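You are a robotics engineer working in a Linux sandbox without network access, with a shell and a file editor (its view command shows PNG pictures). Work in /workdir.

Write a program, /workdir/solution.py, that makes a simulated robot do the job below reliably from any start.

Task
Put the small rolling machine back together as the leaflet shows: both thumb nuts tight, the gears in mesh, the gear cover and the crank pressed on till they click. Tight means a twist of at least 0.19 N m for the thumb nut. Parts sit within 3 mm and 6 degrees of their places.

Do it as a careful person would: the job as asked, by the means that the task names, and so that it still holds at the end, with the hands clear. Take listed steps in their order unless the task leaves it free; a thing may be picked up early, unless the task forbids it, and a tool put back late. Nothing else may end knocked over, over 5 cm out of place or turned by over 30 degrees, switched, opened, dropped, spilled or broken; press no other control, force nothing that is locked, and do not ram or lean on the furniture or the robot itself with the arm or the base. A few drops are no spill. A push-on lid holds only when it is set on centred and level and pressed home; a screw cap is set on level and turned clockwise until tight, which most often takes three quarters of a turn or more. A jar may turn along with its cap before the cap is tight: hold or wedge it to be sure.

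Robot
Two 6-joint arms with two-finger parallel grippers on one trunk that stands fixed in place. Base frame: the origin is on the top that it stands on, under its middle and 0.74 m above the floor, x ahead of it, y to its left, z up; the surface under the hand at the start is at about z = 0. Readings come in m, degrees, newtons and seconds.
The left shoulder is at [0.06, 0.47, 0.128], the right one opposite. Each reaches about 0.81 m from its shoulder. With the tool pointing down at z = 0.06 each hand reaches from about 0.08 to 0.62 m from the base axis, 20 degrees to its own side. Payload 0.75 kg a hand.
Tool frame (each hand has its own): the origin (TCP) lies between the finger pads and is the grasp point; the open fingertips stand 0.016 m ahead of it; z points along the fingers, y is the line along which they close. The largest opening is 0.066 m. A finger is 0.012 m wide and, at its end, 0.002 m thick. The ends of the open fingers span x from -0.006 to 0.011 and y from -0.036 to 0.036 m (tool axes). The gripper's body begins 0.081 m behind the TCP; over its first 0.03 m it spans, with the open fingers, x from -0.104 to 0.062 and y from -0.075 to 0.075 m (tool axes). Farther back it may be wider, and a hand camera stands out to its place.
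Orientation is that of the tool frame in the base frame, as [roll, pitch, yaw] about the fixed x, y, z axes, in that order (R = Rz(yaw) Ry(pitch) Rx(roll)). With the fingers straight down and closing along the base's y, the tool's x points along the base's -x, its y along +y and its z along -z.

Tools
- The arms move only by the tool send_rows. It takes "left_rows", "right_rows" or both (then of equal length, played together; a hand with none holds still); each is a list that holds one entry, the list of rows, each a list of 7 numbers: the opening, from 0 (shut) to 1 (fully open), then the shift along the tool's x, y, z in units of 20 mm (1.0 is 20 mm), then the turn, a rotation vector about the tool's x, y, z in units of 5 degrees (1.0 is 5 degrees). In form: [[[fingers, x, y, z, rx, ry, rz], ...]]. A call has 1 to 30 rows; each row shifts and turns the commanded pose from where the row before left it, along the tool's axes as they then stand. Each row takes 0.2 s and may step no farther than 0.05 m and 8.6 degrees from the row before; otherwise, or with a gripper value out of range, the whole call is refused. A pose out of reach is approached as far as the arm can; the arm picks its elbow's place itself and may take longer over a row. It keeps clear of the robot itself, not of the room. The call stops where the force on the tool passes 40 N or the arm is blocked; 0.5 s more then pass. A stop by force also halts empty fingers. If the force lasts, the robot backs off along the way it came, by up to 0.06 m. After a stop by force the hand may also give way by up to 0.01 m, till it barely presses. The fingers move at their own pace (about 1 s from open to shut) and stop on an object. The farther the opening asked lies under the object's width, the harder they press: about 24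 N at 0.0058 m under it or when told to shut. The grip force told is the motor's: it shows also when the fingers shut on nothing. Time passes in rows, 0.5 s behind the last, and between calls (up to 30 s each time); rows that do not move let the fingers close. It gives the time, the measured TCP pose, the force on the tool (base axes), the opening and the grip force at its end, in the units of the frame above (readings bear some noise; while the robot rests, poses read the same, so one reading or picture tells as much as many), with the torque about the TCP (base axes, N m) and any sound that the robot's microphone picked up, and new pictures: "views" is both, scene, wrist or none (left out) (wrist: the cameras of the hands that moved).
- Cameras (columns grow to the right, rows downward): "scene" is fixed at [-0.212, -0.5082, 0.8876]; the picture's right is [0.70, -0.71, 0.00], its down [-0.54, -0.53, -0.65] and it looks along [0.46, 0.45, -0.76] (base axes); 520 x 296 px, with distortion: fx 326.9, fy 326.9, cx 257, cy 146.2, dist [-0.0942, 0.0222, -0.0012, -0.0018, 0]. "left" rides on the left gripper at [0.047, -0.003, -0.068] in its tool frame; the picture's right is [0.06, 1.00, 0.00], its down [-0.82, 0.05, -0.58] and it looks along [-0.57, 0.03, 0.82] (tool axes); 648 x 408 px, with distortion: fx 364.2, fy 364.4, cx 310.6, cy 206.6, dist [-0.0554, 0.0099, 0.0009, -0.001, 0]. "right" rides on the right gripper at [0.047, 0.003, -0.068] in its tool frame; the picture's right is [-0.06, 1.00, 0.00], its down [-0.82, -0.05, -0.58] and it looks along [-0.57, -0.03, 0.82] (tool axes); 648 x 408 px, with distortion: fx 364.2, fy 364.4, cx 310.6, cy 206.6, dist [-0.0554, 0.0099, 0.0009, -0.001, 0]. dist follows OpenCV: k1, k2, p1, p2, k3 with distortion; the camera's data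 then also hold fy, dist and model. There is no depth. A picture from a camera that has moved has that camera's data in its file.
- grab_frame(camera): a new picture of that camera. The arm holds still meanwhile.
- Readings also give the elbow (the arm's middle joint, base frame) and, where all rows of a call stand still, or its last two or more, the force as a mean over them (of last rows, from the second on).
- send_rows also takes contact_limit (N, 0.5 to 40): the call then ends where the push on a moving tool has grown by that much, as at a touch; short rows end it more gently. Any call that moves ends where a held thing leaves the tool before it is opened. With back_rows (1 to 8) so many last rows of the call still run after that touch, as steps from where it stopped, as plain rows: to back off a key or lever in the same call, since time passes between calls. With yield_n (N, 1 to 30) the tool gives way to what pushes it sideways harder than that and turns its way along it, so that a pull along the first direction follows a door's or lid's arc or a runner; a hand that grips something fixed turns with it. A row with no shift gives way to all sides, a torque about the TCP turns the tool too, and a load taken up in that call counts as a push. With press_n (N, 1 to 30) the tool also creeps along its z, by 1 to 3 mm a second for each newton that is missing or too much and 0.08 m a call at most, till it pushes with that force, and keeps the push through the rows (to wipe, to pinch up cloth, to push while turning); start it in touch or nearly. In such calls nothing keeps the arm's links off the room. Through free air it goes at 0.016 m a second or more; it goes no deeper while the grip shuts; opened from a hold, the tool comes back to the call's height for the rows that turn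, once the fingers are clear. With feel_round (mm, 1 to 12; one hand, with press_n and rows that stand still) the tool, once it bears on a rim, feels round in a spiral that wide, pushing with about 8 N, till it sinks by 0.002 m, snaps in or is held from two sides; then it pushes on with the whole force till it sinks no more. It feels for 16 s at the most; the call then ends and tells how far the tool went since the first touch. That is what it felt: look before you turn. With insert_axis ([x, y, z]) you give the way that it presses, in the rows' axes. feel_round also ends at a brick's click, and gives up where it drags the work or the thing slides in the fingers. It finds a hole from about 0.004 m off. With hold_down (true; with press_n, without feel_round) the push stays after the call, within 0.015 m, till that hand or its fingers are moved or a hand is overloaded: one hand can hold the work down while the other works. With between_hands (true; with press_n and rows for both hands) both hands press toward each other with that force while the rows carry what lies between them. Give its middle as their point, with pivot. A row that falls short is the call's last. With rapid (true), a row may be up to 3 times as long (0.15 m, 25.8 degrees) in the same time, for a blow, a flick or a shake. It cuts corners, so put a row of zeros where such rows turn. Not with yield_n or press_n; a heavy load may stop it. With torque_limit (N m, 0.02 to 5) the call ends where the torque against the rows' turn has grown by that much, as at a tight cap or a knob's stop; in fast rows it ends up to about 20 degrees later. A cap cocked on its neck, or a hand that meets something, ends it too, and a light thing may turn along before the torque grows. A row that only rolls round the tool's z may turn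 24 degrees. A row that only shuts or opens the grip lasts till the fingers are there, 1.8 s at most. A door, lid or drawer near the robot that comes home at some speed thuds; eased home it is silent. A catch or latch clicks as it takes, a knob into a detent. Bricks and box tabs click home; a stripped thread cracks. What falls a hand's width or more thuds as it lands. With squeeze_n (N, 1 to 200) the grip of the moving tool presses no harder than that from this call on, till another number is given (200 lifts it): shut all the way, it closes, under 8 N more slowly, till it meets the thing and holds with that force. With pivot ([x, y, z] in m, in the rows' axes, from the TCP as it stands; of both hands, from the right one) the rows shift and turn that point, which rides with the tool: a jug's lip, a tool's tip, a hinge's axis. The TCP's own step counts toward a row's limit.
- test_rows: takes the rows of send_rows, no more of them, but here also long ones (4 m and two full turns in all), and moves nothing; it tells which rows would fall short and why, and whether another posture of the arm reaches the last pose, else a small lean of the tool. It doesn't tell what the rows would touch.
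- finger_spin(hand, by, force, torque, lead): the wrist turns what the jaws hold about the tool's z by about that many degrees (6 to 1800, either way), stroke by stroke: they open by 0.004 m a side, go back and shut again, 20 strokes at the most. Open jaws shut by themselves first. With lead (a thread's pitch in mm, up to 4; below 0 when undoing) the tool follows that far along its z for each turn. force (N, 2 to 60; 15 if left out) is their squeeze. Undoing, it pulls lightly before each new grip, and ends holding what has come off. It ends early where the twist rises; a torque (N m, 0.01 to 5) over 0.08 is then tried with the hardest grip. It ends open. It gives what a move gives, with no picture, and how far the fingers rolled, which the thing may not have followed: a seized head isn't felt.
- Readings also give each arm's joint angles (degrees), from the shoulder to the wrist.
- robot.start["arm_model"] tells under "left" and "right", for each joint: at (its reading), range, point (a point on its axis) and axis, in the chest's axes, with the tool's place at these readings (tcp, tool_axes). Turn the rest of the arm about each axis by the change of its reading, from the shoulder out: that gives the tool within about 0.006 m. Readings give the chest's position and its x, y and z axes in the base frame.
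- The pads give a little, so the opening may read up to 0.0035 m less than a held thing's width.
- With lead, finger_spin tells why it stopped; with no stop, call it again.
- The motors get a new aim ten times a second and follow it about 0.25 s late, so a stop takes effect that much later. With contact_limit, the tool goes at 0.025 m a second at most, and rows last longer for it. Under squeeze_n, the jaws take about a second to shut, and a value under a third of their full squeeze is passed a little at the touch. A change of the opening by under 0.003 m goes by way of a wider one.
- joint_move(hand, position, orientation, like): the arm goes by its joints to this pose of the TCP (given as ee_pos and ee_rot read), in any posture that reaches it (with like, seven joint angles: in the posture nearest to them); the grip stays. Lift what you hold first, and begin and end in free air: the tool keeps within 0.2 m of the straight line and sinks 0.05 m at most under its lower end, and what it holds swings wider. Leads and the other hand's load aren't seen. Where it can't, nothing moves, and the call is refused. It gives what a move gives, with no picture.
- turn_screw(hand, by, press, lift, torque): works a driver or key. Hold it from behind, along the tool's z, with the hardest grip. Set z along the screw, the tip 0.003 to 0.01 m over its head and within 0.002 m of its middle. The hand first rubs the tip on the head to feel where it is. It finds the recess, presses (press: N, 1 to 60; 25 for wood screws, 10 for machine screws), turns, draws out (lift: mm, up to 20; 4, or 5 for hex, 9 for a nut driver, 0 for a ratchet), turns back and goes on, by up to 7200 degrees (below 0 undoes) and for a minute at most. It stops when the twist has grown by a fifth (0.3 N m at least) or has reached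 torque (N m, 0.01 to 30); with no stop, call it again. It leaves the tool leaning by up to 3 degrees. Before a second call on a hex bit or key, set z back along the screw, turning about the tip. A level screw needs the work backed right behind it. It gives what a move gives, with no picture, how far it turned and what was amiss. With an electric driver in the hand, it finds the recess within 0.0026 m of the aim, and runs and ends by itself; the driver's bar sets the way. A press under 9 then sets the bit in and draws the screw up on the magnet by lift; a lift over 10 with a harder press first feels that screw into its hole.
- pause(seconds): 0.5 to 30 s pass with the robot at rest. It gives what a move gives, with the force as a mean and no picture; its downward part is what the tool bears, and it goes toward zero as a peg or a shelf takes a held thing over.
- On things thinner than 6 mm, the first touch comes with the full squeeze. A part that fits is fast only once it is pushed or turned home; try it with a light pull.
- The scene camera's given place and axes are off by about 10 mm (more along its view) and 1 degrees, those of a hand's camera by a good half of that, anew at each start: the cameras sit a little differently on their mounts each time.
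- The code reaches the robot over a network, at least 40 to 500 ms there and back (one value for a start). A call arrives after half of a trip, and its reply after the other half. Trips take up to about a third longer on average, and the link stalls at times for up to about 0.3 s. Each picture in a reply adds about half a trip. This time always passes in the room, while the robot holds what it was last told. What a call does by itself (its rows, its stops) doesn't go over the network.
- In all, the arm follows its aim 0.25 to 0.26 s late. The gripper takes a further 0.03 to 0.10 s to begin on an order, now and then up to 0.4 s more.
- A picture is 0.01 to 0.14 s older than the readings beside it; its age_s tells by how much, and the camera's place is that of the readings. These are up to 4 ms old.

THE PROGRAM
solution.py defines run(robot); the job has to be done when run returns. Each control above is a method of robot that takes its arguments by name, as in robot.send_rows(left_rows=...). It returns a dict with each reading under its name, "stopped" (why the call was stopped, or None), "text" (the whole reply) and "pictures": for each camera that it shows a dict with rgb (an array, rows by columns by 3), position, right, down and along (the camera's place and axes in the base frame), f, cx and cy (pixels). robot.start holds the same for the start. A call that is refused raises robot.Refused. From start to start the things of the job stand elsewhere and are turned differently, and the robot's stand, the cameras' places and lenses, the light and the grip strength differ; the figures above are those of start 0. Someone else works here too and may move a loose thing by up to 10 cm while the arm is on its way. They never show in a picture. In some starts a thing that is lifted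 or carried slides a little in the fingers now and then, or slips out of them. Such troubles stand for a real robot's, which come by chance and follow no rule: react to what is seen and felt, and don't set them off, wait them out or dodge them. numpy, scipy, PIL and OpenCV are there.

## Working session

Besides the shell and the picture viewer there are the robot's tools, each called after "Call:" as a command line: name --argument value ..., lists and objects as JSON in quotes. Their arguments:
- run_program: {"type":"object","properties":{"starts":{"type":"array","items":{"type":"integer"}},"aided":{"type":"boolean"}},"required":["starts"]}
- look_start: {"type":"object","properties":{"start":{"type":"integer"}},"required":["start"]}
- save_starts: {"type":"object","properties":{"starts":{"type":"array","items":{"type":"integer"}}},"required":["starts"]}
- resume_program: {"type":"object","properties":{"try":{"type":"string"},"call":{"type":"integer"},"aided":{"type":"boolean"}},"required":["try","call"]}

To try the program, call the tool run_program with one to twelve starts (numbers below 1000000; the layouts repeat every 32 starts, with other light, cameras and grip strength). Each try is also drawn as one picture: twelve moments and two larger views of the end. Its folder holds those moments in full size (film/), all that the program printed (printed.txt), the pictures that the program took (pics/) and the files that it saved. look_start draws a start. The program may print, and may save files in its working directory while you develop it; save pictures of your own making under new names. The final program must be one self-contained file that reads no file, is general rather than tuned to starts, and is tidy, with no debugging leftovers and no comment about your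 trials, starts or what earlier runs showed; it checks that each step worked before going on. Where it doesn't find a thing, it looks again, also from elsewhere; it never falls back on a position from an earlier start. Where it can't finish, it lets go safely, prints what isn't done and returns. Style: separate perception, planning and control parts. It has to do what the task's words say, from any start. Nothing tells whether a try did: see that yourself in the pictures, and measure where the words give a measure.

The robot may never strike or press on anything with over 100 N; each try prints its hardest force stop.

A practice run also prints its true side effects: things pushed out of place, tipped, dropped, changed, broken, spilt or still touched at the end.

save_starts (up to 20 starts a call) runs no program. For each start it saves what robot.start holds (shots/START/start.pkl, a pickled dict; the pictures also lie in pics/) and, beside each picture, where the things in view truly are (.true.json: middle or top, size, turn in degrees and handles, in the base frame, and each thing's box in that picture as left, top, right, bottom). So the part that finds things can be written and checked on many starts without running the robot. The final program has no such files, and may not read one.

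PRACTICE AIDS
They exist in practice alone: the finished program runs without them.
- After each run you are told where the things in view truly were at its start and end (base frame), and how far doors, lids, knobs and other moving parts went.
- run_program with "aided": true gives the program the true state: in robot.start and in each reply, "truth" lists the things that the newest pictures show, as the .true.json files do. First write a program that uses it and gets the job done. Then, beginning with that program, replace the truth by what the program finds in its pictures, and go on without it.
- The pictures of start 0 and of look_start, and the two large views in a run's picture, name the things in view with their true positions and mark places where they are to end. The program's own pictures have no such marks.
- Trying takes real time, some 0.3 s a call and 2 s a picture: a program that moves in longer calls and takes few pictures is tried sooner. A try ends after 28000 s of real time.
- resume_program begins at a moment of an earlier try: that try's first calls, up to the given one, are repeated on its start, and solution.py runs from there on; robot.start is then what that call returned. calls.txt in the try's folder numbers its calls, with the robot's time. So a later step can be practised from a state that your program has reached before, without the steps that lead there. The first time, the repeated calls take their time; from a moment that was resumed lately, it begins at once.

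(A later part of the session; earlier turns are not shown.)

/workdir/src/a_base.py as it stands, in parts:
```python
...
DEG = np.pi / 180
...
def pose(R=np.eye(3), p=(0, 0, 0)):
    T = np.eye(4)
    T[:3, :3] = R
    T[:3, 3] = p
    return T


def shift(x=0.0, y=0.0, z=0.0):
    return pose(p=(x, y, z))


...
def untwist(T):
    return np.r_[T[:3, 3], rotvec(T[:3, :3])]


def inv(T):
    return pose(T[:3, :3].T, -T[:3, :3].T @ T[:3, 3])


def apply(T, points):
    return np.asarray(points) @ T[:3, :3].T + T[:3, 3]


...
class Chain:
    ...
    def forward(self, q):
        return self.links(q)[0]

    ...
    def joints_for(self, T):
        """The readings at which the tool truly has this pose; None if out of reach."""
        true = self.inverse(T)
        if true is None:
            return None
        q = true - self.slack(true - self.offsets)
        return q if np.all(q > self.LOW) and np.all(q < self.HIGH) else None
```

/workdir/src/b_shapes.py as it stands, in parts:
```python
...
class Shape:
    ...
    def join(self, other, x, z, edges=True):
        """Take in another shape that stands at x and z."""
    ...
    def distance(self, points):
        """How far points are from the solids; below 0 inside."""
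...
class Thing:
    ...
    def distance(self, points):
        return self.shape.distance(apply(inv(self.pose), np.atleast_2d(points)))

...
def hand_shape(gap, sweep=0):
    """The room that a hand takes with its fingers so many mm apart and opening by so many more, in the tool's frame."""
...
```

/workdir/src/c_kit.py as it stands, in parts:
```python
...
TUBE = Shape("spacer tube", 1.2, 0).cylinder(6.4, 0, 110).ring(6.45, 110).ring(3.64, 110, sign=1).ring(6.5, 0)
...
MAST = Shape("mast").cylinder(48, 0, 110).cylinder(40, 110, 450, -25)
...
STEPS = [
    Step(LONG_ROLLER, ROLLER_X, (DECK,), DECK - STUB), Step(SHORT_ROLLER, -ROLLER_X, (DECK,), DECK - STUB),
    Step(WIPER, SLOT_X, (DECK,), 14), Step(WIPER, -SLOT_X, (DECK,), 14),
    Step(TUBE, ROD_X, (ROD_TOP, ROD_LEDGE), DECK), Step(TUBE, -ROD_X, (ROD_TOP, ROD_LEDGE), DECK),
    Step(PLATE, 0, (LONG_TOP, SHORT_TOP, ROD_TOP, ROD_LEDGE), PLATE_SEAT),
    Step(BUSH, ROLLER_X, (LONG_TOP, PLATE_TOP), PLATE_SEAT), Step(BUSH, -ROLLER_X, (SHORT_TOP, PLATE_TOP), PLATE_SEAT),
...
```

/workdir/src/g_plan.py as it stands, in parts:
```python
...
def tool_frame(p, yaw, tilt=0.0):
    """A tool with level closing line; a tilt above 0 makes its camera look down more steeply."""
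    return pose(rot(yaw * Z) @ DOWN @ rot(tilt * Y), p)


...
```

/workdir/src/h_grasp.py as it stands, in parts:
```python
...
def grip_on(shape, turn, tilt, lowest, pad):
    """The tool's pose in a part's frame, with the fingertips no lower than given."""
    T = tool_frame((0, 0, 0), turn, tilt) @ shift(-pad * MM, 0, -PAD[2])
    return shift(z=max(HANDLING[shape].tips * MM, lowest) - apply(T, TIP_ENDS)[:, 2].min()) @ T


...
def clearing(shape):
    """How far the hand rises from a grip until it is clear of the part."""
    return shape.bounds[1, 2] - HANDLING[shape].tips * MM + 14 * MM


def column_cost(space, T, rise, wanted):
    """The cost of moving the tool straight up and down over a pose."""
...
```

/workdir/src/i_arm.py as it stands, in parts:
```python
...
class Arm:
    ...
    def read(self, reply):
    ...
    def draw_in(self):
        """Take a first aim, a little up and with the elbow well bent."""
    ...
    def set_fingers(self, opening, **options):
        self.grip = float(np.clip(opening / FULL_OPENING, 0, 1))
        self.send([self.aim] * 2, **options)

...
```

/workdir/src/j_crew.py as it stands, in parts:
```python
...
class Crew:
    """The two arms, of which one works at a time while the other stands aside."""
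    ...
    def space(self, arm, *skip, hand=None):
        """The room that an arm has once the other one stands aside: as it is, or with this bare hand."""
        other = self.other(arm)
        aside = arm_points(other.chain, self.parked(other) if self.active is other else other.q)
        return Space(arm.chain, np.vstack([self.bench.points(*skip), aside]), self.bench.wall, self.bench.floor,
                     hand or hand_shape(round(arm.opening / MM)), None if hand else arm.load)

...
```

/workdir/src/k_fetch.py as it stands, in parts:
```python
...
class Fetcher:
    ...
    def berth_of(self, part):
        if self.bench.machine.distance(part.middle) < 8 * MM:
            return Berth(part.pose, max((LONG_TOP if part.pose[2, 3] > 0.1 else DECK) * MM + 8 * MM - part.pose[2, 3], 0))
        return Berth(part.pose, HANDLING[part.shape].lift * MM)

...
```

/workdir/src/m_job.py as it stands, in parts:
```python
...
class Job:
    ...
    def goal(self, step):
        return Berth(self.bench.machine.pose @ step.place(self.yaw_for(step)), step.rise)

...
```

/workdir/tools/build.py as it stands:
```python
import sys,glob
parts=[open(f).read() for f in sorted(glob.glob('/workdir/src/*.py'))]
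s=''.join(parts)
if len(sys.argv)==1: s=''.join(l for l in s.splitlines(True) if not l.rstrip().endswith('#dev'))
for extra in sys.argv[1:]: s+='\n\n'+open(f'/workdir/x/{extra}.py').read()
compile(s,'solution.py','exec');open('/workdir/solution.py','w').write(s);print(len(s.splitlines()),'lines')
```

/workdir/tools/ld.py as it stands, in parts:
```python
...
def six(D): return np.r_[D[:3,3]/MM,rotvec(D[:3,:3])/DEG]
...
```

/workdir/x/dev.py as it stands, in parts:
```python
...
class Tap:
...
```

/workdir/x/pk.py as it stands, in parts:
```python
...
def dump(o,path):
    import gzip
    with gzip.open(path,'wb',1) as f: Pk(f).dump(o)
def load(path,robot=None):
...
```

Call:
run_program --starts '[15,16,18,19,20,21,22,23]' --aided true

```text
start 15: the program ran to its end; ended at 1359 s after 760 calls; force stops 0; side effects: none; picture: runs/046_start15/film.png
truly, at the start (base frame, m): end housing middle [0.111, 0.175, 0.078], turned -152.0 degrees; long roller middle [0.381, 0.298, 0.093], turned -87.0 degrees; short roller middle [0.384, 0.238, 0.085], turned -87.0 degrees; side plate middle [0.302, -0.094, 0.015], turned -85.0 degrees; blue wiper middle [0.311, 0.295, 0.066], turned -87.0 degrees; spacer tube middle [0.387, 0.178, 0.075], turned -87.0 degrees; nylon bush middle [0.285, 0.099, 0.007], turned -2.0 degrees; brass gear middle [0.125, -0.1, 0.005], turned 8.0 degrees; blue wiper middle [0.314, 0.235, 0.066], turned -87.0 degrees; spacer tube middle [0.317, 0.175, 0.075], turned -87.0 degrees; nylon bush middle [0.058, -0.103, 0.007], turned 118.0 degrees; brass gear middle [0.385, 0.021, 0.005], turned -26.0 degrees; thumb nut middle [0.086, -0.206, 0.009], turned -40.0 degrees; thumb nut middle [0.22, 0.143, 0.009], turned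 79.0 degrees; gear cover middle [0.294, -0.287, 0.013], turned -17.0 degrees; crank middle [0.238, 0.386, 0.018], turned 40.0 degrees
truly, at the end (base frame, m): end housing middle [0.11, 0.178, 0.078], turned -152.0 degrees; long roller middle [0.099, 0.172, 0.099], turned -168.0 degrees; short roller middle [0.122, 0.185, 0.091], turned 163.0 degrees; side plate middle [0.111, 0.179, 0.139], turned -152.0 degrees; blue wiper middle [0.082, 0.163, 0.074], turned -152.0 degrees; spacer tube middle [0.062, 0.153, 0.081], turned 166.0 degrees; brass gear middle [0.051, -0.037, 0.005], turned 13.0 degrees; blue wiper middle [0.138, 0.193, 0.074], turned 28.0 degrees; spacer tube middle [0.158, 0.204, 0.081], turned 177.0 degrees; brass gear middle [0.098, 0.172, 0.155], turned -117.0 degrees; thumb nut middle [0.158, 0.203, 0.15], turned -151.0 degrees; thumb nut middle [0.062, 0.153, 0.15], turned -49.0 degrees; gear cover middle [0.294, -0.287, 0.013], turned -17.0 degrees; clear barrel middle [0.29, -0.51, 0.056], turned -90.0 degrees; knurled head middle [0.28, -0.43, 0.011], turned -90.0 degrees; brass die middle [0.19, -0.52, 0.006], turned -90.0 degrees

start 16: the program ran to its end; ended at 688 s after 318 calls; force stops 0; side effects: none; picture: runs/046_start16/film.png
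truly, at the start (base frame, m): end housing middle [0.235, 0.057, 0.078], turned 24.0 degrees; long roller middle [0.304, 0.402, 0.093], turned -104.0 degrees; short roller middle [0.29, 0.343, 0.085], turned -104.0 degrees; side plate middle [0.368, -0.1, 0.015], turned -66.0 degrees; blue wiper middle [0.236, 0.418, 0.066], turned -104.0 degrees; spacer tube middle [0.276, 0.285, 0.075], turned -104.0 degrees; nylon bush middle [0.096, -0.061, 0.007], turned 141.0 degrees; brass gear middle [0.395, 0.079, 0.005], turned -6.0 degrees; blue wiper middle [0.222, 0.36, 0.066], turned -104.0 degrees; spacer tube middle [0.208, 0.301, 0.075], turned -104.0 degrees; nylon bush middle [0.244, -0.158, 0.007], turned -33.0 degrees; brass gear middle [0.226, -0.227, 0.005], turned 36.0 degrees; thumb nut middle [0.067, -0.132, 0.009], turned 15.0 degrees; thumb nut middle [0.158, 0.168, 0.009], turned 15.0 degrees; gear cover middle [0.399, -0.23, 0.013], turned 164.0 degrees; crank middle [0.368, 0.175, 0.018], turned 168.0 degrees
truly, at the end (base frame, m): end housing middle [0.235, 0.057, 0.078], turned 24.0 degrees; long roller middle [0.246, 0.063, 0.099], turned 159.0 degrees; short roller middle [0.222, 0.052, 0.091], turned 128.0 degrees; side plate middle [0.368, -0.1, 0.015], turned -66.0 degrees; blue wiper middle [0.264, 0.07, 0.074], turned -156.0 degrees; spacer tube middle [0.274, 0.285, 0.075], turned -103.0 degrees; nylon bush middle [0.096, -0.061, 0.007], turned 141.0 degrees; brass gear middle [0.395, 0.079, 0.005], turned -6.0 degrees; blue wiper middle [0.333, 0.257, 0.003], turned 88.0 degrees; spacer tube middle [0.206, 0.302, 0.075], turned -103.0 degrees; nylon bush middle [0.244, -0.158, 0.007], turned -33.0 degrees; brass gear middle [0.226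, -0.227, 0.005], turned 36.0 degrees; thumb nut middle [0.067, -0.132, 0.009], turned 15.0 degrees; thumb nut middle [0.158, 0.168, 0.009], turned 15.0 degrees; gear cover middle [0.399, -0.23, 0.013], turned 164.0 degrees; crank middle [0.368, 0.175, 0.018], turned 168.0 degrees

start 18: the program ran to its end; ended at 363 s after 209 calls; force stops 0; side effects: none; picture: runs/046_start18/film.png
truly, at the start (base frame, m): end housing middle [0.332, 0.062, 0.078], turned -19.0 degrees; long roller middle [0.307, 0.381, 0.093], turned -90.0 degrees; short roller middle [0.307, 0.321, 0.085], turned -90.0 degrees; side plate middle [0.356, -0.113, 0.015], turned -107.0 degrees; blue wiper middle [0.237, 0.381, 0.066], turned -90.0 degrees; spacer tube middle [0.308, 0.261, 0.075], turned -90.0 degrees; nylon bush middle [0.184, 0.107, 0.007], turned -97.0 degrees; brass gear middle [0.221, 0.175, 0.005], turned -69.0 degrees; blue wiper middle [0.237, 0.321, 0.066], turned -90.0 degrees; spacer tube middle [0.238, 0.261, 0.075], turned -90.0 degrees; nylon bush middle [0.227, 0.042, 0.007], turned 68.0 degrees; brass gear middle [0.155, -0.105, 0.005], turned 163.0 degrees; thumb nut middle [0.214, -0.221, 0.009], turned -175.0 degrees; thumb nut middle [0.052, -0.116, 0.009], turned 35.0 degrees; gear cover middle [0.229, -0.13, 0.013], turned 76.0 degrees; crank middle [0.413, 0.25, 0.018], turned 90.0 degrees
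truly, at the end (base frame, m): end housing middle [0.332, 0.062, 0.078], turned -19.0 degrees; long roller middle [0.345, 0.057, 0.099], turned -125.0 degrees; short roller middle [0.32, 0.067, 0.091], turned -80.0 degrees; side plate middle [0.356, -0.113, 0.015], turned -107.0 degrees; blue wiper middle [0.302, 0.073, 0.074], turned -19.0 degrees; spacer tube middle [0.307, 0.261, 0.075], turned -90.0 degrees; nylon bush middle [0.184, 0.107, 0.007], turned -97.0 degrees; brass gear middle [0.221, 0.175, 0.005], turned -69.0 degrees; blue wiper middle [0.363, 0.052, 0.074], turned -18.0 degrees; spacer tube middle [0.237, 0.261, 0.075], turned -90.0 degrees; nylon bush middle [0.227, 0.042, 0.007], turned 68.0 degrees; brass gear middle [0.155, -0.105, 0.005], turned 163.0 degrees; thumb nut middle [0.214, -0.221, 0.009], turned -175.0 degrees; thumb nut middle [0.052, -0.116, 0.009], turned 35.0 degrees; gear cover middle [0.229, -0.13, 0.013], turned 76.0 degrees; crank middle [0.413, 0.25, 0.018], turned 90.0 degrees

start 19: the program ran to its end; ended at 1470 s after 866 calls; force stops 0; side effects: none; picture: runs/046_start19/film.png
truly, at the start (base frame, m): end housing middle [0.399, 0.272, 0.078], turned 95.0 degrees; long roller middle [0.276, 0.414, 0.093], turned -109.0 degrees; short roller middle [0.256, 0.357, 0.085], turned -109.0 degrees; side plate middle [0.398, 0.005, 0.015], turned -84.0 degrees; blue wiper middle [0.209, 0.433, 0.066], turned -109.0 degrees; spacer tube middle [0.236, 0.3, 0.075], turned -109.0 degrees; nylon bush middle [0.367, 0.137, 0.007], turned 28.0 degrees; brass gear middle [0.234, -0.191, 0.005], turned -86.0 degrees; blue wiper middle [0.19, 0.38, 0.066], turned -109.0 degrees; spacer tube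 middle [0.17, 0.323, 0.075], turned -109.0 degrees; nylon bush middle [0.186, 0.109, 0.007], turned -76.0 degrees; brass gear middle [0.14, 0.089, 0.005], turned -113.0 degrees; thumb nut middle [0.117, -0.123, 0.009], turned -152.0 degrees; thumb nut middle [0.182, 0.215, 0.009], turned 96.0 degrees; gear cover middle [0.253, -0.003, 0.013], turned 52.0 degrees; crank middle [0.278, 0.15, 0.018], turned -105.0 degrees
truly, at the end (base frame, m): end housing middle [0.393, 0.274, 0.078], turned 95.0 degrees; long roller middle [0.393, 0.286, 0.099], turned -146.0 degrees; short roller middle [0.394, 0.261, 0.091], turned -161.0 degrees; side plate middle [0.393, 0.274, 0.139], turned -86.0 degrees; blue wiper middle [0.39, 0.306, 0.074], turned -85.0 degrees; spacer tube middle [0.389, 0.328, 0.081], turned -146.0 degrees; blue wiper middle [0.395, 0.242, 0.074], turned 95.0 degrees; spacer tube middle [0.397, 0.22, 0.081], turned -131.0 degrees; thumb nut middle [0.397, 0.22, 0.15], turned -135.0 degrees; thumb nut middle [0.389, 0.327, 0.15], turned 85.0 degrees; gear cover middle [0.393, 0.274, 0.155], turned 95.0 degrees; crank middle [0.39, 0.319, 0.187], turned 94.0 degrees; clear barrel middle [0.29, -0.46, 0.056], turned -90.0 degrees; knurled head middle [0.28, -0.38, 0.011], turned -90.0 degrees; pine parts block middle [0.22, 0.371, 0.02], turned -109.0 degrees; teal end cap middle [0.27, -0.315, 0.008], turned 90.0 degrees

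start 20: the program ran to its end; ended at 1458 s after 825 calls; force stops 0; side effects: none; picture: runs/046_start20/film.png
truly, at the start (base frame, m): end housing middle [0.251, 0.093, 0.078], turned 74.0 degrees; long roller middle [0.3, 0.366, 0.093], turned -100.0 degrees; short roller middle [0.289, 0.307, 0.085], turned -100.0 degrees; side plate middle [0.356, -0.09, 0.015], turned -87.0 degrees; blue wiper middle [0.231, 0.379, 0.066], turned -100.0 degrees; spacer tube middle [0.279, 0.248, 0.075], turned -100.0 degrees; brass gear middle [0.352, 0.047, 0.005], turned -109.0 degrees; blue wiper middle [0.22, 0.32, 0.066], turned -100.0 degrees; spacer tube middle [0.21, 0.261, 0.075], turned -100.0 degrees; nylon bush middle [0.297, -0.168, 0.007], turned -75.0 degrees; brass gear middle [0.449, -0.208, 0.005], turned -58.0 degrees; thumb nut middle [0.194, -0.153, 0.009], turned 117.0 degrees; thumb nut middle [0.169, -0.337, 0.009], turned 39.0 degrees; gear cover middle [0.19, -0.253, 0.013], turned -152.0 degrees; crank middle [0.4, 0.442, 0.018], turned -165.0 degrees; clear barrel middle [0.29, -0.51, 0.056], turned -90.0 degrees
truly, at the end (base frame, m): end housing middle [0.247, 0.095, 0.078], turned 71.0 degrees; long roller middle [0.251, 0.108, 0.099], turned -155.0 degrees; short roller middle [0.242, 0.083, 0.091], turned -169.0 degrees; side plate middle [0.247, 0.096, 0.139], turned 70.0 degrees; blue wiper middle [0.236, 0.065, 0.074], turned 70.0 degrees; spacer tube middle [0.229, 0.044, 0.081], turned -171.0 degrees; blue wiper middle [0.258, 0.126, 0.074], turned 71.0 degrees; spacer tube middle [0.265, 0.147, 0.081], turned -153.0 degrees; thumb nut middle [0.265, 0.146, 0.15], turned 72.0 degrees; thumb nut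 middle [0.229, 0.044, 0.15], turned 0.0 degrees; gear cover middle [0.247, 0.096, 0.155], turned -109.0 degrees; crank middle [0.262, 0.138, 0.187], turned 70.0 degrees; clear barrel middle [0.29, -0.51, 0.056], turned -90.0 degrees; knurled head middle [0.28, -0.43, 0.011], turned -90.0 degrees; teal end cap middle [0.27, -0.365, 0.008], turned 90.0 degrees; pine parts block middle [0.252, 0.317, 0.02], turned -101.0 degrees

start 21: the program ran to its end; ended at 1473 s after 854 calls; force stops 0; side effects: none; picture: runs/046_start21/film.png
truly, at the start (base frame, m): end housing middle [0.255, 0.031, 0.078], turned -78.0 degrees; long roller middle [0.299, 0.337, 0.093], turned -91.0 degrees; short roller middle [0.298, 0.277, 0.085], turned -91.0 degrees; side plate middle [0.388, -0.044, 0.015], turned -71.0 degrees; blue wiper middle [0.229, 0.338, 0.066], turned -91.0 degrees; spacer tube middle [0.297, 0.217, 0.075], turned -91.0 degrees; nylon bush middle [0.114, 0.28, 0.007], turned -151.0 degrees; brass gear middle [0.088, 0.113, 0.005], turned 82.0 degrees; blue wiper middle [0.228, 0.278, 0.066], turned -91.0 degrees; spacer tube middle [0.227, 0.218, 0.075], turned -91.0 degrees; nylon bush middle [0.15, 0.079, 0.007], turned -27.0 degrees; brass gear middle [0.133, 0.015, 0.005], turned 68.0 degrees; thumb nut middle [0.307, -0.152, 0.009], turned -113.0 degrees; thumb nut middle [0.443, -0.188, 0.009], turned -58.0 degrees; gear cover middle [0.123, -0.217, 0.013], turned -137.0 degrees; crank middle [0.378, 0.301, 0.018], turned 106.0 degrees
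truly, at the end (base frame, m): end housing middle [0.255, 0.026, 0.078], turned -81.0 degrees; long roller middle [0.257, 0.013, 0.099], turned -144.0 degrees; short roller middle [0.253, 0.039, 0.091], turned -126.0 degrees; side plate middle [0.255, 0.026, 0.139], turned -81.0 degrees; blue wiper middle [0.249, 0.058, 0.074], turned -80.0 degrees; spacer tube middle [0.246, 0.08, 0.081], turned -123.0 degrees; blue wiper middle [0.26, -0.005, 0.074], turned -81.0 degrees; spacer tube middle [0.263, -0.027, 0.081], turned -20.0 degrees; thumb nut middle [0.263, -0.027, 0.15], turned -143.0 degrees; thumb nut middle [0.246, 0.08, 0.15], turned -4.0 degrees; gear cover middle [0.255, 0.026, 0.155], turned -81.0 degrees; crank middle [0.262, -0.02, 0.187], turned -81.0 degrees; clear barrel middle [0.29, -0.51, 0.056], turned -90.0 degrees; knurled head middle [0.28, -0.43, 0.011], turned -90.0 degrees; teal end cap middle [0.27, -0.365, 0.008], turned 90.0 degrees; pine parts block middle [0.261, 0.278, 0.02], turned -90.0 degrees

start 22: the program ran to its end; ended at 387 s after 235 calls; force stops 0; side effects: none; picture: runs/046_start22/film.png
truly, at the start (base frame, m): end housing middle [0.318, 0.026, 0.078], turned 80.0 degrees; long roller middle [0.233, 0.398, 0.093], turned -84.0 degrees; short roller middle [0.24, 0.339, 0.085], turned -84.0 degrees; side plate middle [0.427, -0.067, 0.015], turned -93.0 degrees; blue wiper middle [0.164, 0.391, 0.066], turned -84.0 degrees; spacer tube middle [0.247, 0.279, 0.075], turned -84.0 degrees; nylon bush middle [0.159, 0.066, 0.007], turned 99.0 degrees; brass gear middle [0.292, -0.149, 0.005], turned -22.0 degrees; blue wiper middle [0.17, 0.331, 0.066], turned -84.0 degrees; spacer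 tube middle [0.177, 0.271, 0.075], turned -84.0 degrees; nylon bush middle [0.201, 0.056, 0.007], turned 108.0 degrees; brass gear middle [0.405, 0.097, 0.005], turned 2.0 degrees; thumb nut middle [0.4, -0.205, 0.009], turned 151.0 degrees; thumb nut middle [0.132, -0.299, 0.009], turned -149.0 degrees; gear cover middle [0.262, -0.25, 0.013], turned -161.0 degrees; crank middle [0.395, 0.203, 0.018], turned -103.0 degrees
truly, at the end (base frame, m): end housing middle [0.318, 0.027, 0.078], turned 80.0 degrees; long roller middle [0.321, 0.039, 0.099], turned -160.0 degrees; short roller middle [0.316, 0.014, 0.091], turned 34.0 degrees; side plate middle [0.427, -0.067, 0.015], turned -93.0 degrees; blue wiper middle [0.313, -0.005, 0.074], turned -100.0 degrees; spacer tube middle [0.328, 0.08, 0.081], turned -141.0 degrees; nylon bush middle [0.159, 0.066, 0.007], turned 99.0 degrees; brass gear middle [0.292, -0.149, 0.005], turned -22.0 degrees; blue wiper middle [0.324, 0.058, 0.074], turned 80.0 degrees; spacer tube middle [0.176, 0.272, 0.075], turned -83.0 degrees; nylon bush middle [0.201, 0.056, 0.007], turned 108.0 degrees; brass gear middle [0.405, 0.097, 0.005], turned 2.0 degrees; thumb nut middle [0.4, -0.205, 0.009], turned 151.0 degrees; thumb nut middle [0.132, -0.299, 0.009], turned -149.0 degrees; gear cover middle [0.262, -0.25, 0.013], turned -161.0 degrees; crank middle [0.395, 0.203, 0.018], turned -103.0 degrees

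start 23: the program ran to its end; ended at 1666 s after 835 calls; force stops 0; side effects: none; picture: runs/046_start23/film.png
truly, at the start (base frame, m): end housing middle [0.268, 0.107, 0.078], turned -74.0 degrees; long roller middle [0.283, 0.366, 0.093], turned -82.0 degrees; short roller middle [0.291, 0.307, 0.085], turned -82.0 degrees; side plate middle [0.372, -0.055, 0.015], turned -84.0 degrees; blue wiper middle [0.213, 0.356, 0.066], turned -82.0 degrees; spacer tube middle [0.299, 0.247, 0.075], turned -82.0 degrees; nylon bush middle [0.161, 0.129, 0.007], turned -20.0 degrees; brass gear middle [0.274, -0.032, 0.005], turned -21.0 degrees; blue wiper middle [0.222, 0.297, 0.066], turned -82.0 degrees; spacer tube middle [0.23, 0.237, 0.075], turned -82.0 degrees; nylon bush middle [0.185, 0.06, 0.007], turned -60.0 degrees; brass gear middle [0.426, -0.271, 0.005], turned 65.0 degrees; thumb nut middle [0.214, -0.034, 0.009], turned 78.0 degrees; clear barrel middle [0.29, -0.51, 0.056], turned -90.0 degrees; knurled head middle [0.28, -0.43, 0.011], turned -90.0 degrees; teal end cap middle [0.27, -0.365, 0.008], turned 90.0 degrees
truly, at the end (base frame, m): end housing middle [0.268, 0.112, 0.078], turned -72.0 degrees; long roller middle [0.272, 0.099, 0.099], turned -102.0 degrees; short roller middle [0.264, 0.124, 0.091], turned -118.0 degrees; side plate middle [0.268, 0.112, 0.139], turned 108.0 degrees; blue wiper middle [0.258, 0.142, 0.074], turned -72.0 degrees; spacer tube middle [0.284, 0.061, 0.081], turned -105.0 degrees; blue wiper middle [0.278, 0.082, 0.074], turned -72.0 degrees; spacer tube middle [0.251, 0.163, 0.081], turned -105.0 degrees; thumb nut middle [0.251, 0.163, 0.15], turned 124.0 degrees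; thumb nut middle [0.284, 0.06, 0.15], turned 46.0 degrees; gear cover middle [0.268, 0.112, 0.155], turned 108.0 degrees; crank middle [0.282, 0.067, 0.187], turned -72.0 degrees; clear barrel middle [0.29, -0.51, 0.056], turned -90.0 degrees; knurled head middle [0.28, -0.43, 0.011], turned -90.0 degrees; teal end cap middle [0.27, -0.365, 0.008], turned 90.0 degrees; white piston middle [0.19, -0.39, 0.008], turned -90.0 degrees
```

```bash
cd /workdir; python tools/sm.py 046
```

```text
046_start15 |0 L |1 L |2 L9 p26:2 chk(0.79,2.5) chk(0.79,1.8) |3 L9 chk(0.79,1.8) <nudge left [-36.68 9.3 78.02] [-0.1 2.3 0.6]@196> <nudge left [-36.45 10.14 77.43] [-0.7 2.3 -0.2]@197> chk(0.90,4.5) |4 L |5 L |6 L-9 p140:6 |7 L9 chk(0.00,0.0) |8 L9 |9 L chk(0.87,-2.4) s11 |10 R L9 chk(0.86,-2.5) s10 |11 L |12 MISSING@720 FOUND@726 #reach@732 #reach@736 #reach@737 #reach@738 #reach@739 #reach@740 #reach@741 #reach@742 #reach@743 #reach@744 L-36 #reach@753 #reach@755 #reach@757 => failed at 12 Trouble('the right arm is held up: out of reach') @ go:1713 < take:2022 < fetch:1931 < set_in:2362 < do:2347 < assemble:2327 < run:2322 < run:2535 760 clock 1359 wall 1081 cpu 56 MB 468
046_start16 |0 L |1 L |2 L18 #thud@143 DROPPED@143 FOUND@208 L9 chk(0.62,2.1) |3 L-9 => failed at 3 Trouble('the blue wiper could not be picked up') @ fetch:1937 < set_in:2362 < do:2347 < assemble:2327 < run:2322 < run:2535 318 clock 688 wall 385 cpu 29 MB 537
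046_start18 |0 L |1 L |2 L9 chk(0.58,-1.3) <nudge left [36.55 10.17 74.18] [ 2.7 -2.3 -0.3]@156> <nudge left [35.97 11.55 75.37] [ 1.1 0.1 -1.3]@157> |3 L-9 p26:3 |4 => failed at 4 Trouble('no arm can bring the spacer tube to its place') @ choose:1949 < fetch:1930 < set_in:2362 < do:2347 < assemble:2327 < run:2322 < run:2535 209 clock 363 wall 242 cpu 26 MB 461
046_start19 |0 L |1 L |2 L9 chk(0.55,-0.2) chk(0.56,-0.2) |3 L9 |4 L |5 L9 |6 L p167:3,140:7 |7 L9 |8 L9 |9 L chk(0.87,-2.5) s10 |10 L-9 s10 |11 L |12 R L |13 L |14 L <Trouble('the crank does not click home') @ press_home:2218 < run:2126 < set_in:2365@788> <Trouble('the crank does not click home') @ press_home:2218 < run:2126 < set_in:2365@802> <Trouble('the crank does not click home') @ press_home:2218 < run:2126 < set_in:2365@818> L |15 chk(0.58,0.5) => done 866 clock 1470 wall 1258 cpu 56 MB 478
046_start20 |0 L |1 L |2 L18 p26:2 chk(0.67,1.7) |3 L9 p26:6 |4 L9 |5 L |6 L18 |7 L9 |8 R-18 |9 L-18 chk(0.82,-2.2) s10 |10 R-9 s11 |11 L |12 R-18 |13 R L |14 L |15 => done 825 clock 1458 wall 1188 cpu 55 MB 464
046_start21 |0 L chk(0.67,-1.9) |1 L |2 L9 |3 L-18 p26:2 |4 R50 |5 L |6 L-9 p140:2 |7 L9 |8 L9 p142:13 |9 R chk(0.76,-2.5) s11 |10 R L chk(0.81,-2.2) s10 |11 L |12 L |13 R-9 |14 L |15 chk(0.59,1.3) => done 854 clock 1473 wall 1230 cpu 58 MB 496
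046_start22 |0 L |1 L9 chk(0.71,-2.8) |2 L24 p26:2 |3 L18 p26:2 |4 L |5 => failed at 5 Trouble('no arm can bring the spacer tube to its place') @ choose:1949 < fetch:1930 < set_in:2362 < do:2347 < assemble:2327 < run:2322 < run:2535 235 clock 387 wall 269 cpu 26 MB 465
046_start23 |0 L |1 L |2 L9 chk(0.78,3.9) chk(0.75,2.8) |3 L24 p26:2 |4 L |5 L |6 L18 p140:2 |7 L9 |8 L9 |9 MISSING@387 FOUND@395 L9 chk(0.87,-2.6) s11 |10 R L9 chk(0.94,-2.6) s10 |11 L p183:2 |12 R L |13 R L |14 L |15 => done 835 clock 1666 wall 1301 cpu 59 MB 473
```

```bash
cd /workdir; cat tools/feas.py; ls runs/046_start18/*.gz runs/046_start22/*.gz; cat > /tmp/t.py <<'E'
exec(open('/workdir/tools/ld.py').read())
for f in (sorted(glob.glob('runs/046_start18/state*'),key=lambda s:int(s.split('_')[-1][:-3]))[-1],sorted(glob.glob('runs/046_start22/state*'),key=lambda s:int(s.split('_')[-1][:-3]))[-1]):
    job=load(f)[0];step=STEPS[job.done];goal=job.goal(step);print(f,six(goal.pose),job.bench.wall)
    for part in [p for p in job.bench.parts if p.shape is TUBE]:
        src=job.fetcher.berth_of(part);print(' src',six(src.pose))
        for arm in job.crew.arms:
            sp=job.fetcher.space(arm,part)
            for tilt in np.array([0,18,30,42,50,60,-18,-30,-42,-50,-60])*DEG:
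                gs=[grip_on(TUBE,t,tilt,-1,1) for t in np.arange(24)*np.pi/12]
                def st(T,rise):
                    j=[sp.chain.joints_for(shift(z=h)@T) for h in (0,rise/2,rise)]
                    return 'x' if any(q is None for q in j) else '.' if column_cost(sp,T,rise,.006)==np.inf else 'O'
                print('  ',arm.side,round(tilt/DEG),''.join(st(src.pose@g,max(src.rise,clearing(TUBE))) for g in gs),''.join(st(goal.pose@g,goal.rise) for g in gs))
E
python /tmp/t.py
```

```text
# offline: plan every step of the job from surveyed states: feas.py 037 [more prefixes]
exec(open('/workdir/tools/ld.py').read())
def first(d):
    f=sorted(glob.glob(d+'/state_*.gz'),key=lambda s:int(s.split('_')[-1][:-3]));return f[0] if f else None
def feas(path):
    job,n,tr=load(path);crew=job.crew;b=job.bench;f=job.fetcher;o=[];t0=time.time()
    if job.done or b.machine is None or b.rack is None: return 'no survey'
    for a in crew.arms: a.q=crew.parked(a)
    crew.active=None
    for step in STEPS:
        parts=[p for p in b.parts if p.shape is step.shape];goal=job.goal(step);tw=[job.goal(l) for l in STEPS[job.done+1:] if l.shape is step.shape]
        if not parts: o.append('?')
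        else:
            try:
                arm,part,relay=f.choose(parts,goal,tw[0] if tw else None)
                c,g=plan_grip(f.space(arm,part),step.shape,f.berth_of(part),relay or goal);t=arm.side[0].upper()+'%d'%round(np.arcsin(g[2,0])/DEG)
                if relay:
                    c2,g=plan_grip(f.space(crew.other(arm),part),step.shape,relay,goal);t+='>%d'%round(np.arcsin(g[2,0])/DEG);c=max(c,c2)
                o.append(t+('(%.0f)'%c if c>3 else ''))
            except Trouble: o.append('XXX');part=parts[0]
            b.parts.remove(part)
        if step.shape is NUT:
            nut=Thing(NUT,goal.pose);pl=[(*plan_stroke(crew.space(a,hand=hand_shape(24,7)),nut.pose),a) for a in crew.arms];c,g,a=min(pl,key=lambda p:p[0])
            o.append('[XXX]' if g is None else '[%s%d/%d]'%(a.side[0],len(g),round(180-lean_of(g[0])/DEG)))
        job.done+=1;b.machine.shape=machine_shape(job.done)
    for side in (1,-1):
        c=[plan_nudge(crew.space(a,hand=hand_shape(0)),b.machine.pose,side)[0] for a in crew.arms];o.append('n%.1f'%min(c))
    return 'w%.0f '%(b.wall/MM)+' '.join(o)+' %.0fs'%(time.time()-t0)
if __name__=='__main__':
    for d in sorted(sum((glob.glob('/workdir/runs/%s*'%a) for a in sys.argv[1:]),[])):
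        if first(d): print(d[14:],feas(first(d)),flush=True)
runs/046_start18/state_117.gz
runs/046_start18/state_162.gz
runs/046_start18/state_208.gz
runs/046_start18/state_63.gz
runs/046_start18/state_88.gz
runs/046_start22/state_129.gz
runs/046_start22/state_162.gz
runs/046_start22/state_198.gz
runs/046_start22/state_234.gz
runs/046_start22/state_65.gz
runs/046_start22/state_93.gz
runs/046_start18/state_208.gz [383.4   46.58  25.49  -0.25  -0.04 -19.52] 0.5840000000000012
 src [306.93 264.16  20.     0.     0.   -89.99]
   left 0 OOOOOOOOOOOOOOOxxOOOOOOO xxxxxxxxxxxxxxxxxxxxxxxx
   left 18 OOOOOOOOOOOOOOOxOOOOOOOO xxxxxx....x...xxxxxxxxxx
   left 30 OOOOOOOOOOOOOOO...OOOOOO xxxxx.....x....xxxxxxxxx
   left 42 .OOOOOOOOOOOOOO....OOOOO xxxxx.....x.....xxxxxxxx
   left 50 .OxxxxOOOOOOOOOx..O..OO. xxxxx.....x.....xxxxxxxx
   left 60 .xxxxxxOOOOOOOOx..O..OO. xxxx......x.....xxxxxxxx
   left -18 OOOOOOOOOOOOOOOxxOOOOOOO ..xxxxxxxxxxxxxxxx......
   left -30 OOO...OOOOOOOOOxxOOOOOOO ...xxxxxxxxxxxxxx.......
   left -42 OOO....OOOOOOOOxxOOOOOOO ....xxxxxxxxxxxxx.......
   left -50 OOOx.....OOOOOxxxxOOOOOO ....xxxxxxxxxxxxx.....x.
   left -60 OOOx.....OOOOxxxxxxOOOOO ....xxxxxxxxxxxx......x.
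   right 0 xxxxxxxxxxxxxxxxxxxxxxxx xxxxxxxxxxxxxxxxxxxxxxxx
   right 18 xxxxxxxxxxxxxxxxxxxxxxxx xxxxxxxxxxxxxxxxxxxxxxxx
   right 30 xxxxxxxxxxxxxxxxxxxxxxxx xxxxxxxxxxxxxxxx.x.xxxxx
   right 42 xxxxxxxxxxxxxxxxxxxxxxxx xxxxxxxxxxxxxx...x...xxx
   right 50 xxxxxxxxxxxxxxxxxxxxxxxx xxxxxxxxxxxxxx...x..Oxxx
   right 60 xxxxxxxxxxxxxxxxxxxxxxxx xxxxxxxxxxxxx....x..OOxx
   right -18 xxxxxxxxxxxxxxxxxxxxxxxx xxxxxxxxxxxxxxxxxxxxxxxx
   right -30 xxxxxxxxxxxxxxxxxxxxxxxx xxxx...xxxxxxxxxxxxxxxxx
   right -42 xxxxxxxxxxxxxxxxxxxxxxxx xx......Oxxxxxxxxxxxxxxx
   right -50 xxxxxxxxxxxxxxxxxxxxxxxx xx......Oxxxxxxxxxxxxxxx
   right -60 xxxxxxxxxxxxxxxxxxxxxxxx x....x..OOxxxxxxxxxxxxxx
 src [236.84 264.45  20.     0.     0.   -89.99]
   left 0 OOOOOOOOOOOOOOOxOOOOOOOO xxxxxxxxxxxxxxxxxxxxxxxx
   left 18 OOOOOOOOOOOO...x...OOOOO xxxxxx....x...xxxxxxxxxx
   left 30 OOOOOOOOOOOOO..x...OOOOO xxxxx.....x....xxxxxxxxx
   left 42 OOOOOOOOOOOOO......OOOOO xxxxx.....x.....xxxxxxxx
   left 50 OOOO..O..OOOOO.....OOOOO xxxxx.....x.....xxxxxxxx
   left 60 OxxxxxO..OOOOO.x..OOOOOO xxxx......x.....xxxxxxxx
   left -18 .......OOOOOOOxxOOOOOOOO ..xxxxxxxxxxxxxxxx......
   left -30 O......OOOOOOOxxxOOOOOOO ...xxxxxxxxxxxxxx.......
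   left -42 O......OOOOOOOxxxOOOOOOO ....xxxxxxxxxxxxx.......
   left -50 OO.....OOOOOOOxxxOOO.OOO ....xxxxxxxxxxxxx.....x.
   left -60 OO.x..OOOOOOOxxxxx...OOO ....xxxxxxxxxxxx......x.
   right 0 xxxxxxxxxxxxxxxxxxxxxxxx xxxxxxxxxxxxxxxxxxxxxxxx
   right 18 xxxxxxxxxxxxxxxxxxxxxxxx xxxxxxxxxxxxxxxxxxxxxxxx
   right 30 xxxxxxxxxxxxxxxxxxxxxxxx xxxxxxxxxxxxxxxx.x.xxxxx
   right 42 xxxxxxxxxxxxxxxxxxxxxxxx xxxxxxxxxxxxxx...x...xxx
   right 50 xxxxxxxxxxxxxxxxxxxxxxxx xxxxxxxxxxxxxx...x..Oxxx
   right 60 OxxxxxxxxxxxxxxxxxxxxxOx xxxxxxxxxxxxx....x..OOxx
   right -18 xxxxxxxxxxxxxxxxxxxxxxxx xxxxxxxxxxxxxxxxxxxxxxxx
   right -30 xxxxxxxxxxxxxxxxxxxxxxxx xxxx...xxxxxxxxxxxxxxxxx
   right -42 xxxxxxxxxxxxxxxxxxxxxxxx xx......Oxxxxxxxxxxxxxxx
   right -50 xxxxxxxxxxxxxxxxxxxxxxxx xx......Oxxxxxxxxxxxxxxx
   right -60 xxxxxxxxxxOOOxxxxxxxxxxx x....x..OOxxxxxxxxxxxxxx
runs/046_start22/state_234.gz [309.92 -22.72  26.56   0.18  -0.12  79.53] 0.5840000000000012
 src [177.24 273.98  20.     0.     0.   -83.81]
   left 0 .............xx......... xxxxxxxxxxxxxxxxxxxxxxxx
   left 18 OOOOOOOO......x......OOO ..xx..xxxxxxxxxxxxxxxxxx
   left 30 OOOOOOOOOO..........OOOO ..xx...xxxxxxxxxxxxxxxx.
   left 42 OOOOOOOOOOO........OOOOO ..x.....xxxxxxxxxxxxxx..
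   left 50 OOOOOOOOOOOO.......OOOOO ........xxxxxxxxxxxxxx..
   left 60 OxxOOOOOOOOOOxx...OOOOOO ..xx....xxxxxxxxxxxxxx..
   left -18 .........OOOOxxOOOOO.... xxxxxxxxxxxxx....xxxxxxx
   left -30 ........OOOOOxxOOOOOOO.. xxxxxxxxxxx........xxxxx
   left -42 .......OOOOOOxxOOOOOOOO. xxxxxxxxxx..........xxxx
   left -50 .......OOOOOxxxxOOOOOOOO xxxxxxxxxx..........xxxx
   left -60 Oxx...OOOOOOxxxxOOOOOOOO xxxxxxxxxx....xx....xxxx
   right 0 xxxxxxxxxxxxxxxxxxxxxxxx xxxxxxxxxxxxxxxxxxxxxxxx
   right 18 xxxxxxxxxxxxxxxxxxxxxxxx xxxxxx....OxOOO..xxxxxxx
   right 30 xxxxxxxxxxxxxxxxxxxxxxxx xxxxxx...OOxOOOO.xxxxxxx
   right 42 xxxxxxxxxxxxxxxxxxxxxxxx xxxxx....OOxOOOO.xxxxxxx
   right 50 xxxxxxxxxxxxxxxxxxxxxxxx xxxxx...OOOxOOOOOxxxxxxx
   right 60 OxxxxxxxxxxxxxxxxxxxxxOx xxxxx...OOxxOOOOO.xxxxxx
   right -18 xxxxxxxxxxxxxxxxxxxxxxxx OOO..xxxxxxxxxxxxx....OO
   right -30 xxxxxxxxxxxxxxxxxxxxxxxx OOOO.xxxxxxxxxxxxx...OOO
   right -42 xxxxxxxxxxxxxxxxxxxxxxxx OOOOOxxxxxxxxxxxx...OOOO
   right -50 xxxxxxxxxxxxxxxxxxxxxxxx OOOOOxxxxxxxxxxxx...OOOx
   right -60 xxxxxxxxxxOOOxxxxxxxxxxx OOOOOxxxxxxxxxxxx...OO.x
```

```bash
cd /workdir; awk '$1>=714' runs/046_start15/log.txt | cut -c1-330 | grep -v "^7[34][0-9]    # " | head -50; grep "^73[26]    # " runs/046_start15/log.txt
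```

```text
716    loc 128 sees brass gear 0.11 105 [-1.2 -2.1  0.  -0.   0.   0.5]
718    loc 129 sees brass gear 0.15 105 [ 8.3 -8.5  0.1  0.   0.   0.1]
720    loc 130 sees brass gear 0.12 105 [-4.6  9.8 -0.1 -0.  -0.  -1.3]
720 MISSING brass gear
726 sweep left 0.606
726 FOUND brass gear [ 48.83 -35.07  -0.54  -0.03   0.08  13.2 ]
726 plans brass gear ['4.6', 'inf', '5.0']
729    loc 134 sees brass gear 0.95 98 [ 0.3 -0.3 -0.7 -0.  -0.  -0.3]
732 go stopped out of reach
735    loc 135 sees brass gear 0.89 96 [-0.3 -0.1 -0.  -0.   0.1  0.2]
744 pick left brass gear tilt -36 [-18.74  -0.34 -24.01  -0.19   0.23   0.64] open 0.041 0.1 [-0.5  2.3  0.2]
746 plans brass gear ['5.6', 'inf', '5.0']
749 retook aim [-0.64  0.12  1.01  1.06 -0.53 -0.62] [-0.29  0.12  0.6   0.16  0.09 -0.06]
751    loc 136 sees brass gear 0.88 97 [ 0.   0.8 -0.5  0.  -0.1  0.7]
753    # send_rows right hand out of reach, approached as far as the arm can: row 22 (row 22: the arm would meet the robot's body; short by 0.003 m and 4.0 degrees)
753 go stopped out of reach
755    # send_rows right hand out of reach, approached as far as the arm can: row 2 (row 2: the arm would meet the robot's body; short by 0.011 m and 4.0 degrees)
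755 go stopped out of reach
757    # send_rows right hand out of reach, approached as far as the arm can: row 2 (row 2: the arm would meet the robot's body; short by 0.015 m and 0.0 degrees)
757 go stopped out of reach
758 RESULT failed at 12 Trouble('the right arm is held up: out of reach') @ go:1713 < take:2022 < fetch:1931 < set_in:2362 < do:2347 < assemble:2327 < run:2322 < run:2535
758 STATE failed clock 1353 wall 1078 cpu 56
760 retook aim [-0.98 -0.55  1.33  0.34  0.01 -0.29] [-0.21 -0.33  0.59 -0.15  0.03 -0.09]
760 END clock 1359 wall 1081 cpu 56 MB 468
732    # send_rows left hand out of reach, approached as far as the arm can: row 8 (row 8: the arm would meet the robot's body; short by 0.005 m and 1.0 degrees)
736    # send_rows left hand out of reach, approached as far as the arm can: row 1 (row 1: the arm would meet the robot's body; short by 0.005 m and 0.0 degrees)
```

View /workdir/runs/046_start15/film.png

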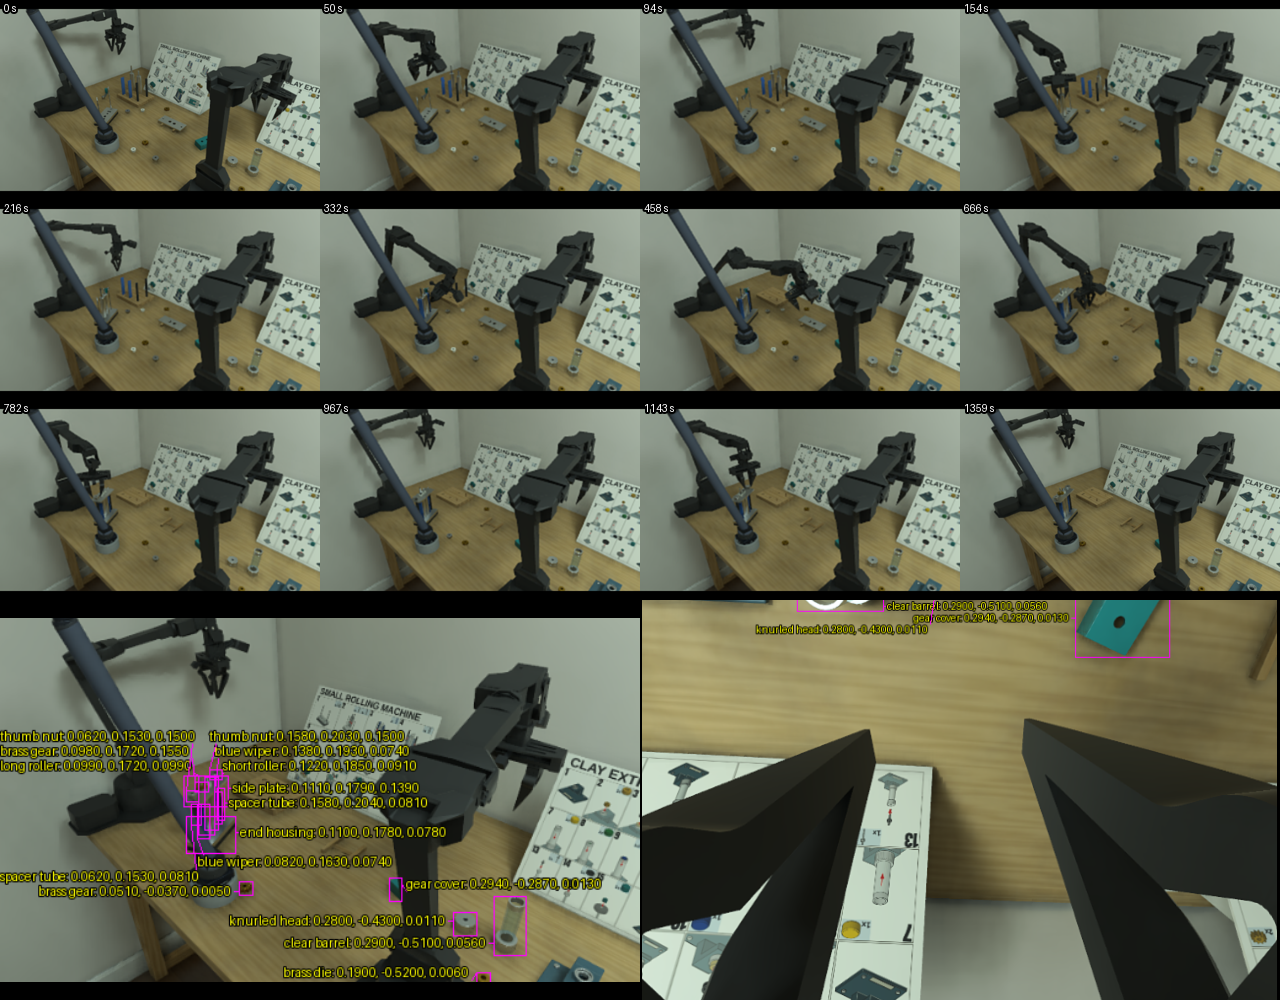

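```bash
cd /workdir; cat > x/e17.py <<'E'
def run(robot):
    crew=Crew(Tap(robot));out=[];rng=np.random.default_rng(1)
    for arm in (crew.right,crew.left): arm.draw_in()
    for arm in crew.arms:
        arm.set_fingers(.041);T0=arm.chain.forward(arm.aim);n=0
        while n<350:
            a=rng.uniform(-1.6,1.6);r=rng.uniform(.05,.17);p=np.array([r*np.cos(a),r*np.sin(a),rng.choice([.02,.02,.06,.15,.25])])
            T=tool_frame(p,rng.uniform(-np.pi,np.pi),rng.uniform(-50,50)*DEG);q=arm.chain.joints_for(T)
            A=shift(.15*np.cos(a),.15*np.sin(a))@T;qa=arm.chain.joints_for(A)
            if q is None or qa is None or np.abs(q-qa).max()>60*DEG: continue
            g=hand_shape(41).distance(apply(inv(T),Thing(MAST,np.eye(4)).skin)).min()
            if not -.01<g<.045: continue
            n+=1;P=[arm.chain.forward(arm.aim+(qa-arm.aim)*i/8) for i in range(9)]+[T]
            rows=[np.r_[arm.grip,(s:=untwist(inv(A)@B))[:3]/.02,s[3:]/(5*DEG)].tolist() for A,B in zip(P,P[1:])]
            try: t=robot.test_rows(**{arm.side+'_rows':[rows]})['text']
            except robot.Refused as e: t='REF'+str(e)
            out.append((arm.side,q,T,g,t))
    pickle.dump(out,open('mast.pkl','wb'))
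E
python tools/build.py pk dev e17
```

```text
2546 lines
```

Call:
run_program --starts '[15]' --aided true

```text
start 15: the program ran to its end; ended at 82 s after 704 calls; force stops 0; side effects: none; picture: runs/047_start15/film.png
truly, at the start (base frame, m): end housing middle [0.111, 0.175, 0.078], turned -152.0 degrees; long roller middle [0.381, 0.298, 0.093], turned -87.0 degrees; short roller middle [0.384, 0.238, 0.085], turned -87.0 degrees; side plate middle [0.302, -0.094, 0.015], turned -85.0 degrees; blue wiper middle [0.311, 0.295, 0.066], turned -87.0 degrees; spacer tube middle [0.387, 0.178, 0.075], turned -87.0 degrees; nylon bush middle [0.285, 0.099, 0.007], turned -2.0 degrees; brass gear middle [0.125, -0.1, 0.005], turned 8.0 degrees; blue wiper middle [0.314, 0.235, 0.066], turned -87.0 degrees; spacer tube middle [0.317, 0.175, 0.075], turned -87.0 degrees; nylon bush middle [0.058, -0.103, 0.007], turned 118.0 degrees; brass gear middle [0.385, 0.021, 0.005], turned -26.0 degrees; thumb nut middle [0.086, -0.206, 0.009], turned -40.0 degrees; thumb nut middle [0.22, 0.143, 0.009], turned 79.0 degrees; gear cover middle [0.294, -0.287, 0.013], turned -17.0 degrees; crank middle [0.238, 0.386, 0.018], turned 40.0 degrees
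truly, at the end (base frame, m): end housing middle [0.111, 0.175, 0.078], turned -152.0 degrees; long roller middle [0.381, 0.298, 0.093], turned -87.0 degrees; short roller middle [0.384, 0.238, 0.085], turned -87.0 degrees; side plate middle [0.302, -0.094, 0.015], turned -85.0 degrees; blue wiper middle [0.311, 0.295, 0.066], turned -87.0 degrees; spacer tube middle [0.387, 0.178, 0.075], turned -87.0 degrees; nylon bush middle [0.285, 0.099, 0.007], turned -2.0 degrees; brass gear middle [0.125, -0.1, 0.005], turned 8.0 degrees; blue wiper middle [0.314, 0.235, 0.066], turned -87.0 degrees; spacer tube middle [0.317, 0.175, 0.075], turned -87.0 degrees; nylon bush middle [0.058, -0.103, 0.007], turned 118.0 degrees; brass gear middle [0.385, 0.021, 0.005], turned -26.0 degrees; thumb nut middle [0.086, -0.206, 0.009], turned -40.0 degrees; thumb nut middle [0.22, 0.143, 0.009], turned 79.0 degrees; gear cover middle [0.294, -0.287, 0.013], turned -17.0 degrees; crank middle [0.238, 0.386, 0.018], turned 40.0 degrees
```

```bash
cd /workdir; cat > /tmp/t.py <<'E'
exec(open('/workdir/tools/ld.py').read())
D=pickle.load(open('runs/047_start15/mast.pkl','rb'))
from collections import Counter
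def cls(t): return re.sub(r'[-\d.]+','#',t)[:200]
for k,v in Counter(cls(d[4]) for d in D).most_common(8): print(v,k)
print([d[4] for d in D if 'body' in d[4]][:3])
E
python /tmp/t.py
```

```text
586 every row is in reach
33 right hand would fall short: row # (row #: the arm would meet the robot's body; short by # m and # degrees; no clear posture reaches the last pose from here; it does with the tool turned by [#, #, #] 
26 right hand would fall short: row # (row #: the arm would meet the robot's body; short by # m and # degrees; no clear posture reaches the last pose from here)
24 left hand would fall short: row # (row #: the arm would meet the robot's body; short by # m and # degrees; no clear posture reaches the last pose from here; it does with the tool turned by [#, #, #] d
24 left hand would fall short: row # (row #: the arm would meet the robot's body; short by # m and # degrees; no clear posture reaches the last pose from here)
5 left hand would fall short: row # (row #: the arm would meet the robot's body; short by # m and # degrees; another posture of the arm reaches the last pose)
1 right hand would fall short: row # (row #: the arm would meet the robot's body; short by # m and # degrees; another posture of the arm reaches the last pose)
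1 right hand would fall short: row #, # (row #: the arm would meet the robot's body; short by # m and # degrees; another posture of the arm reaches the last pose)
["left hand would fall short: row 9 (row 9: the arm would meet the robot's body; short by 0.005 m and 0.0 degrees; no clear posture reaches the last pose from here; it does with the tool turned by [-8.0, -12.0, -3.0] degrees about the base axes)", "left hand would fall short: row 9 (row 9: the arm would meet the robot's body; short by 0.026 m and 0.0 degrees; no clear posture reaches the last pose from here)", "left hand would fall short: row 9 (row 9: the arm would meet the robot's body; short by 0.013 m and 0.0 degrees; no clear posture reaches the last pose from here; it does with the tool turned by [-25.0, -12.0, 12.0] degrees about the base axes)"]
```

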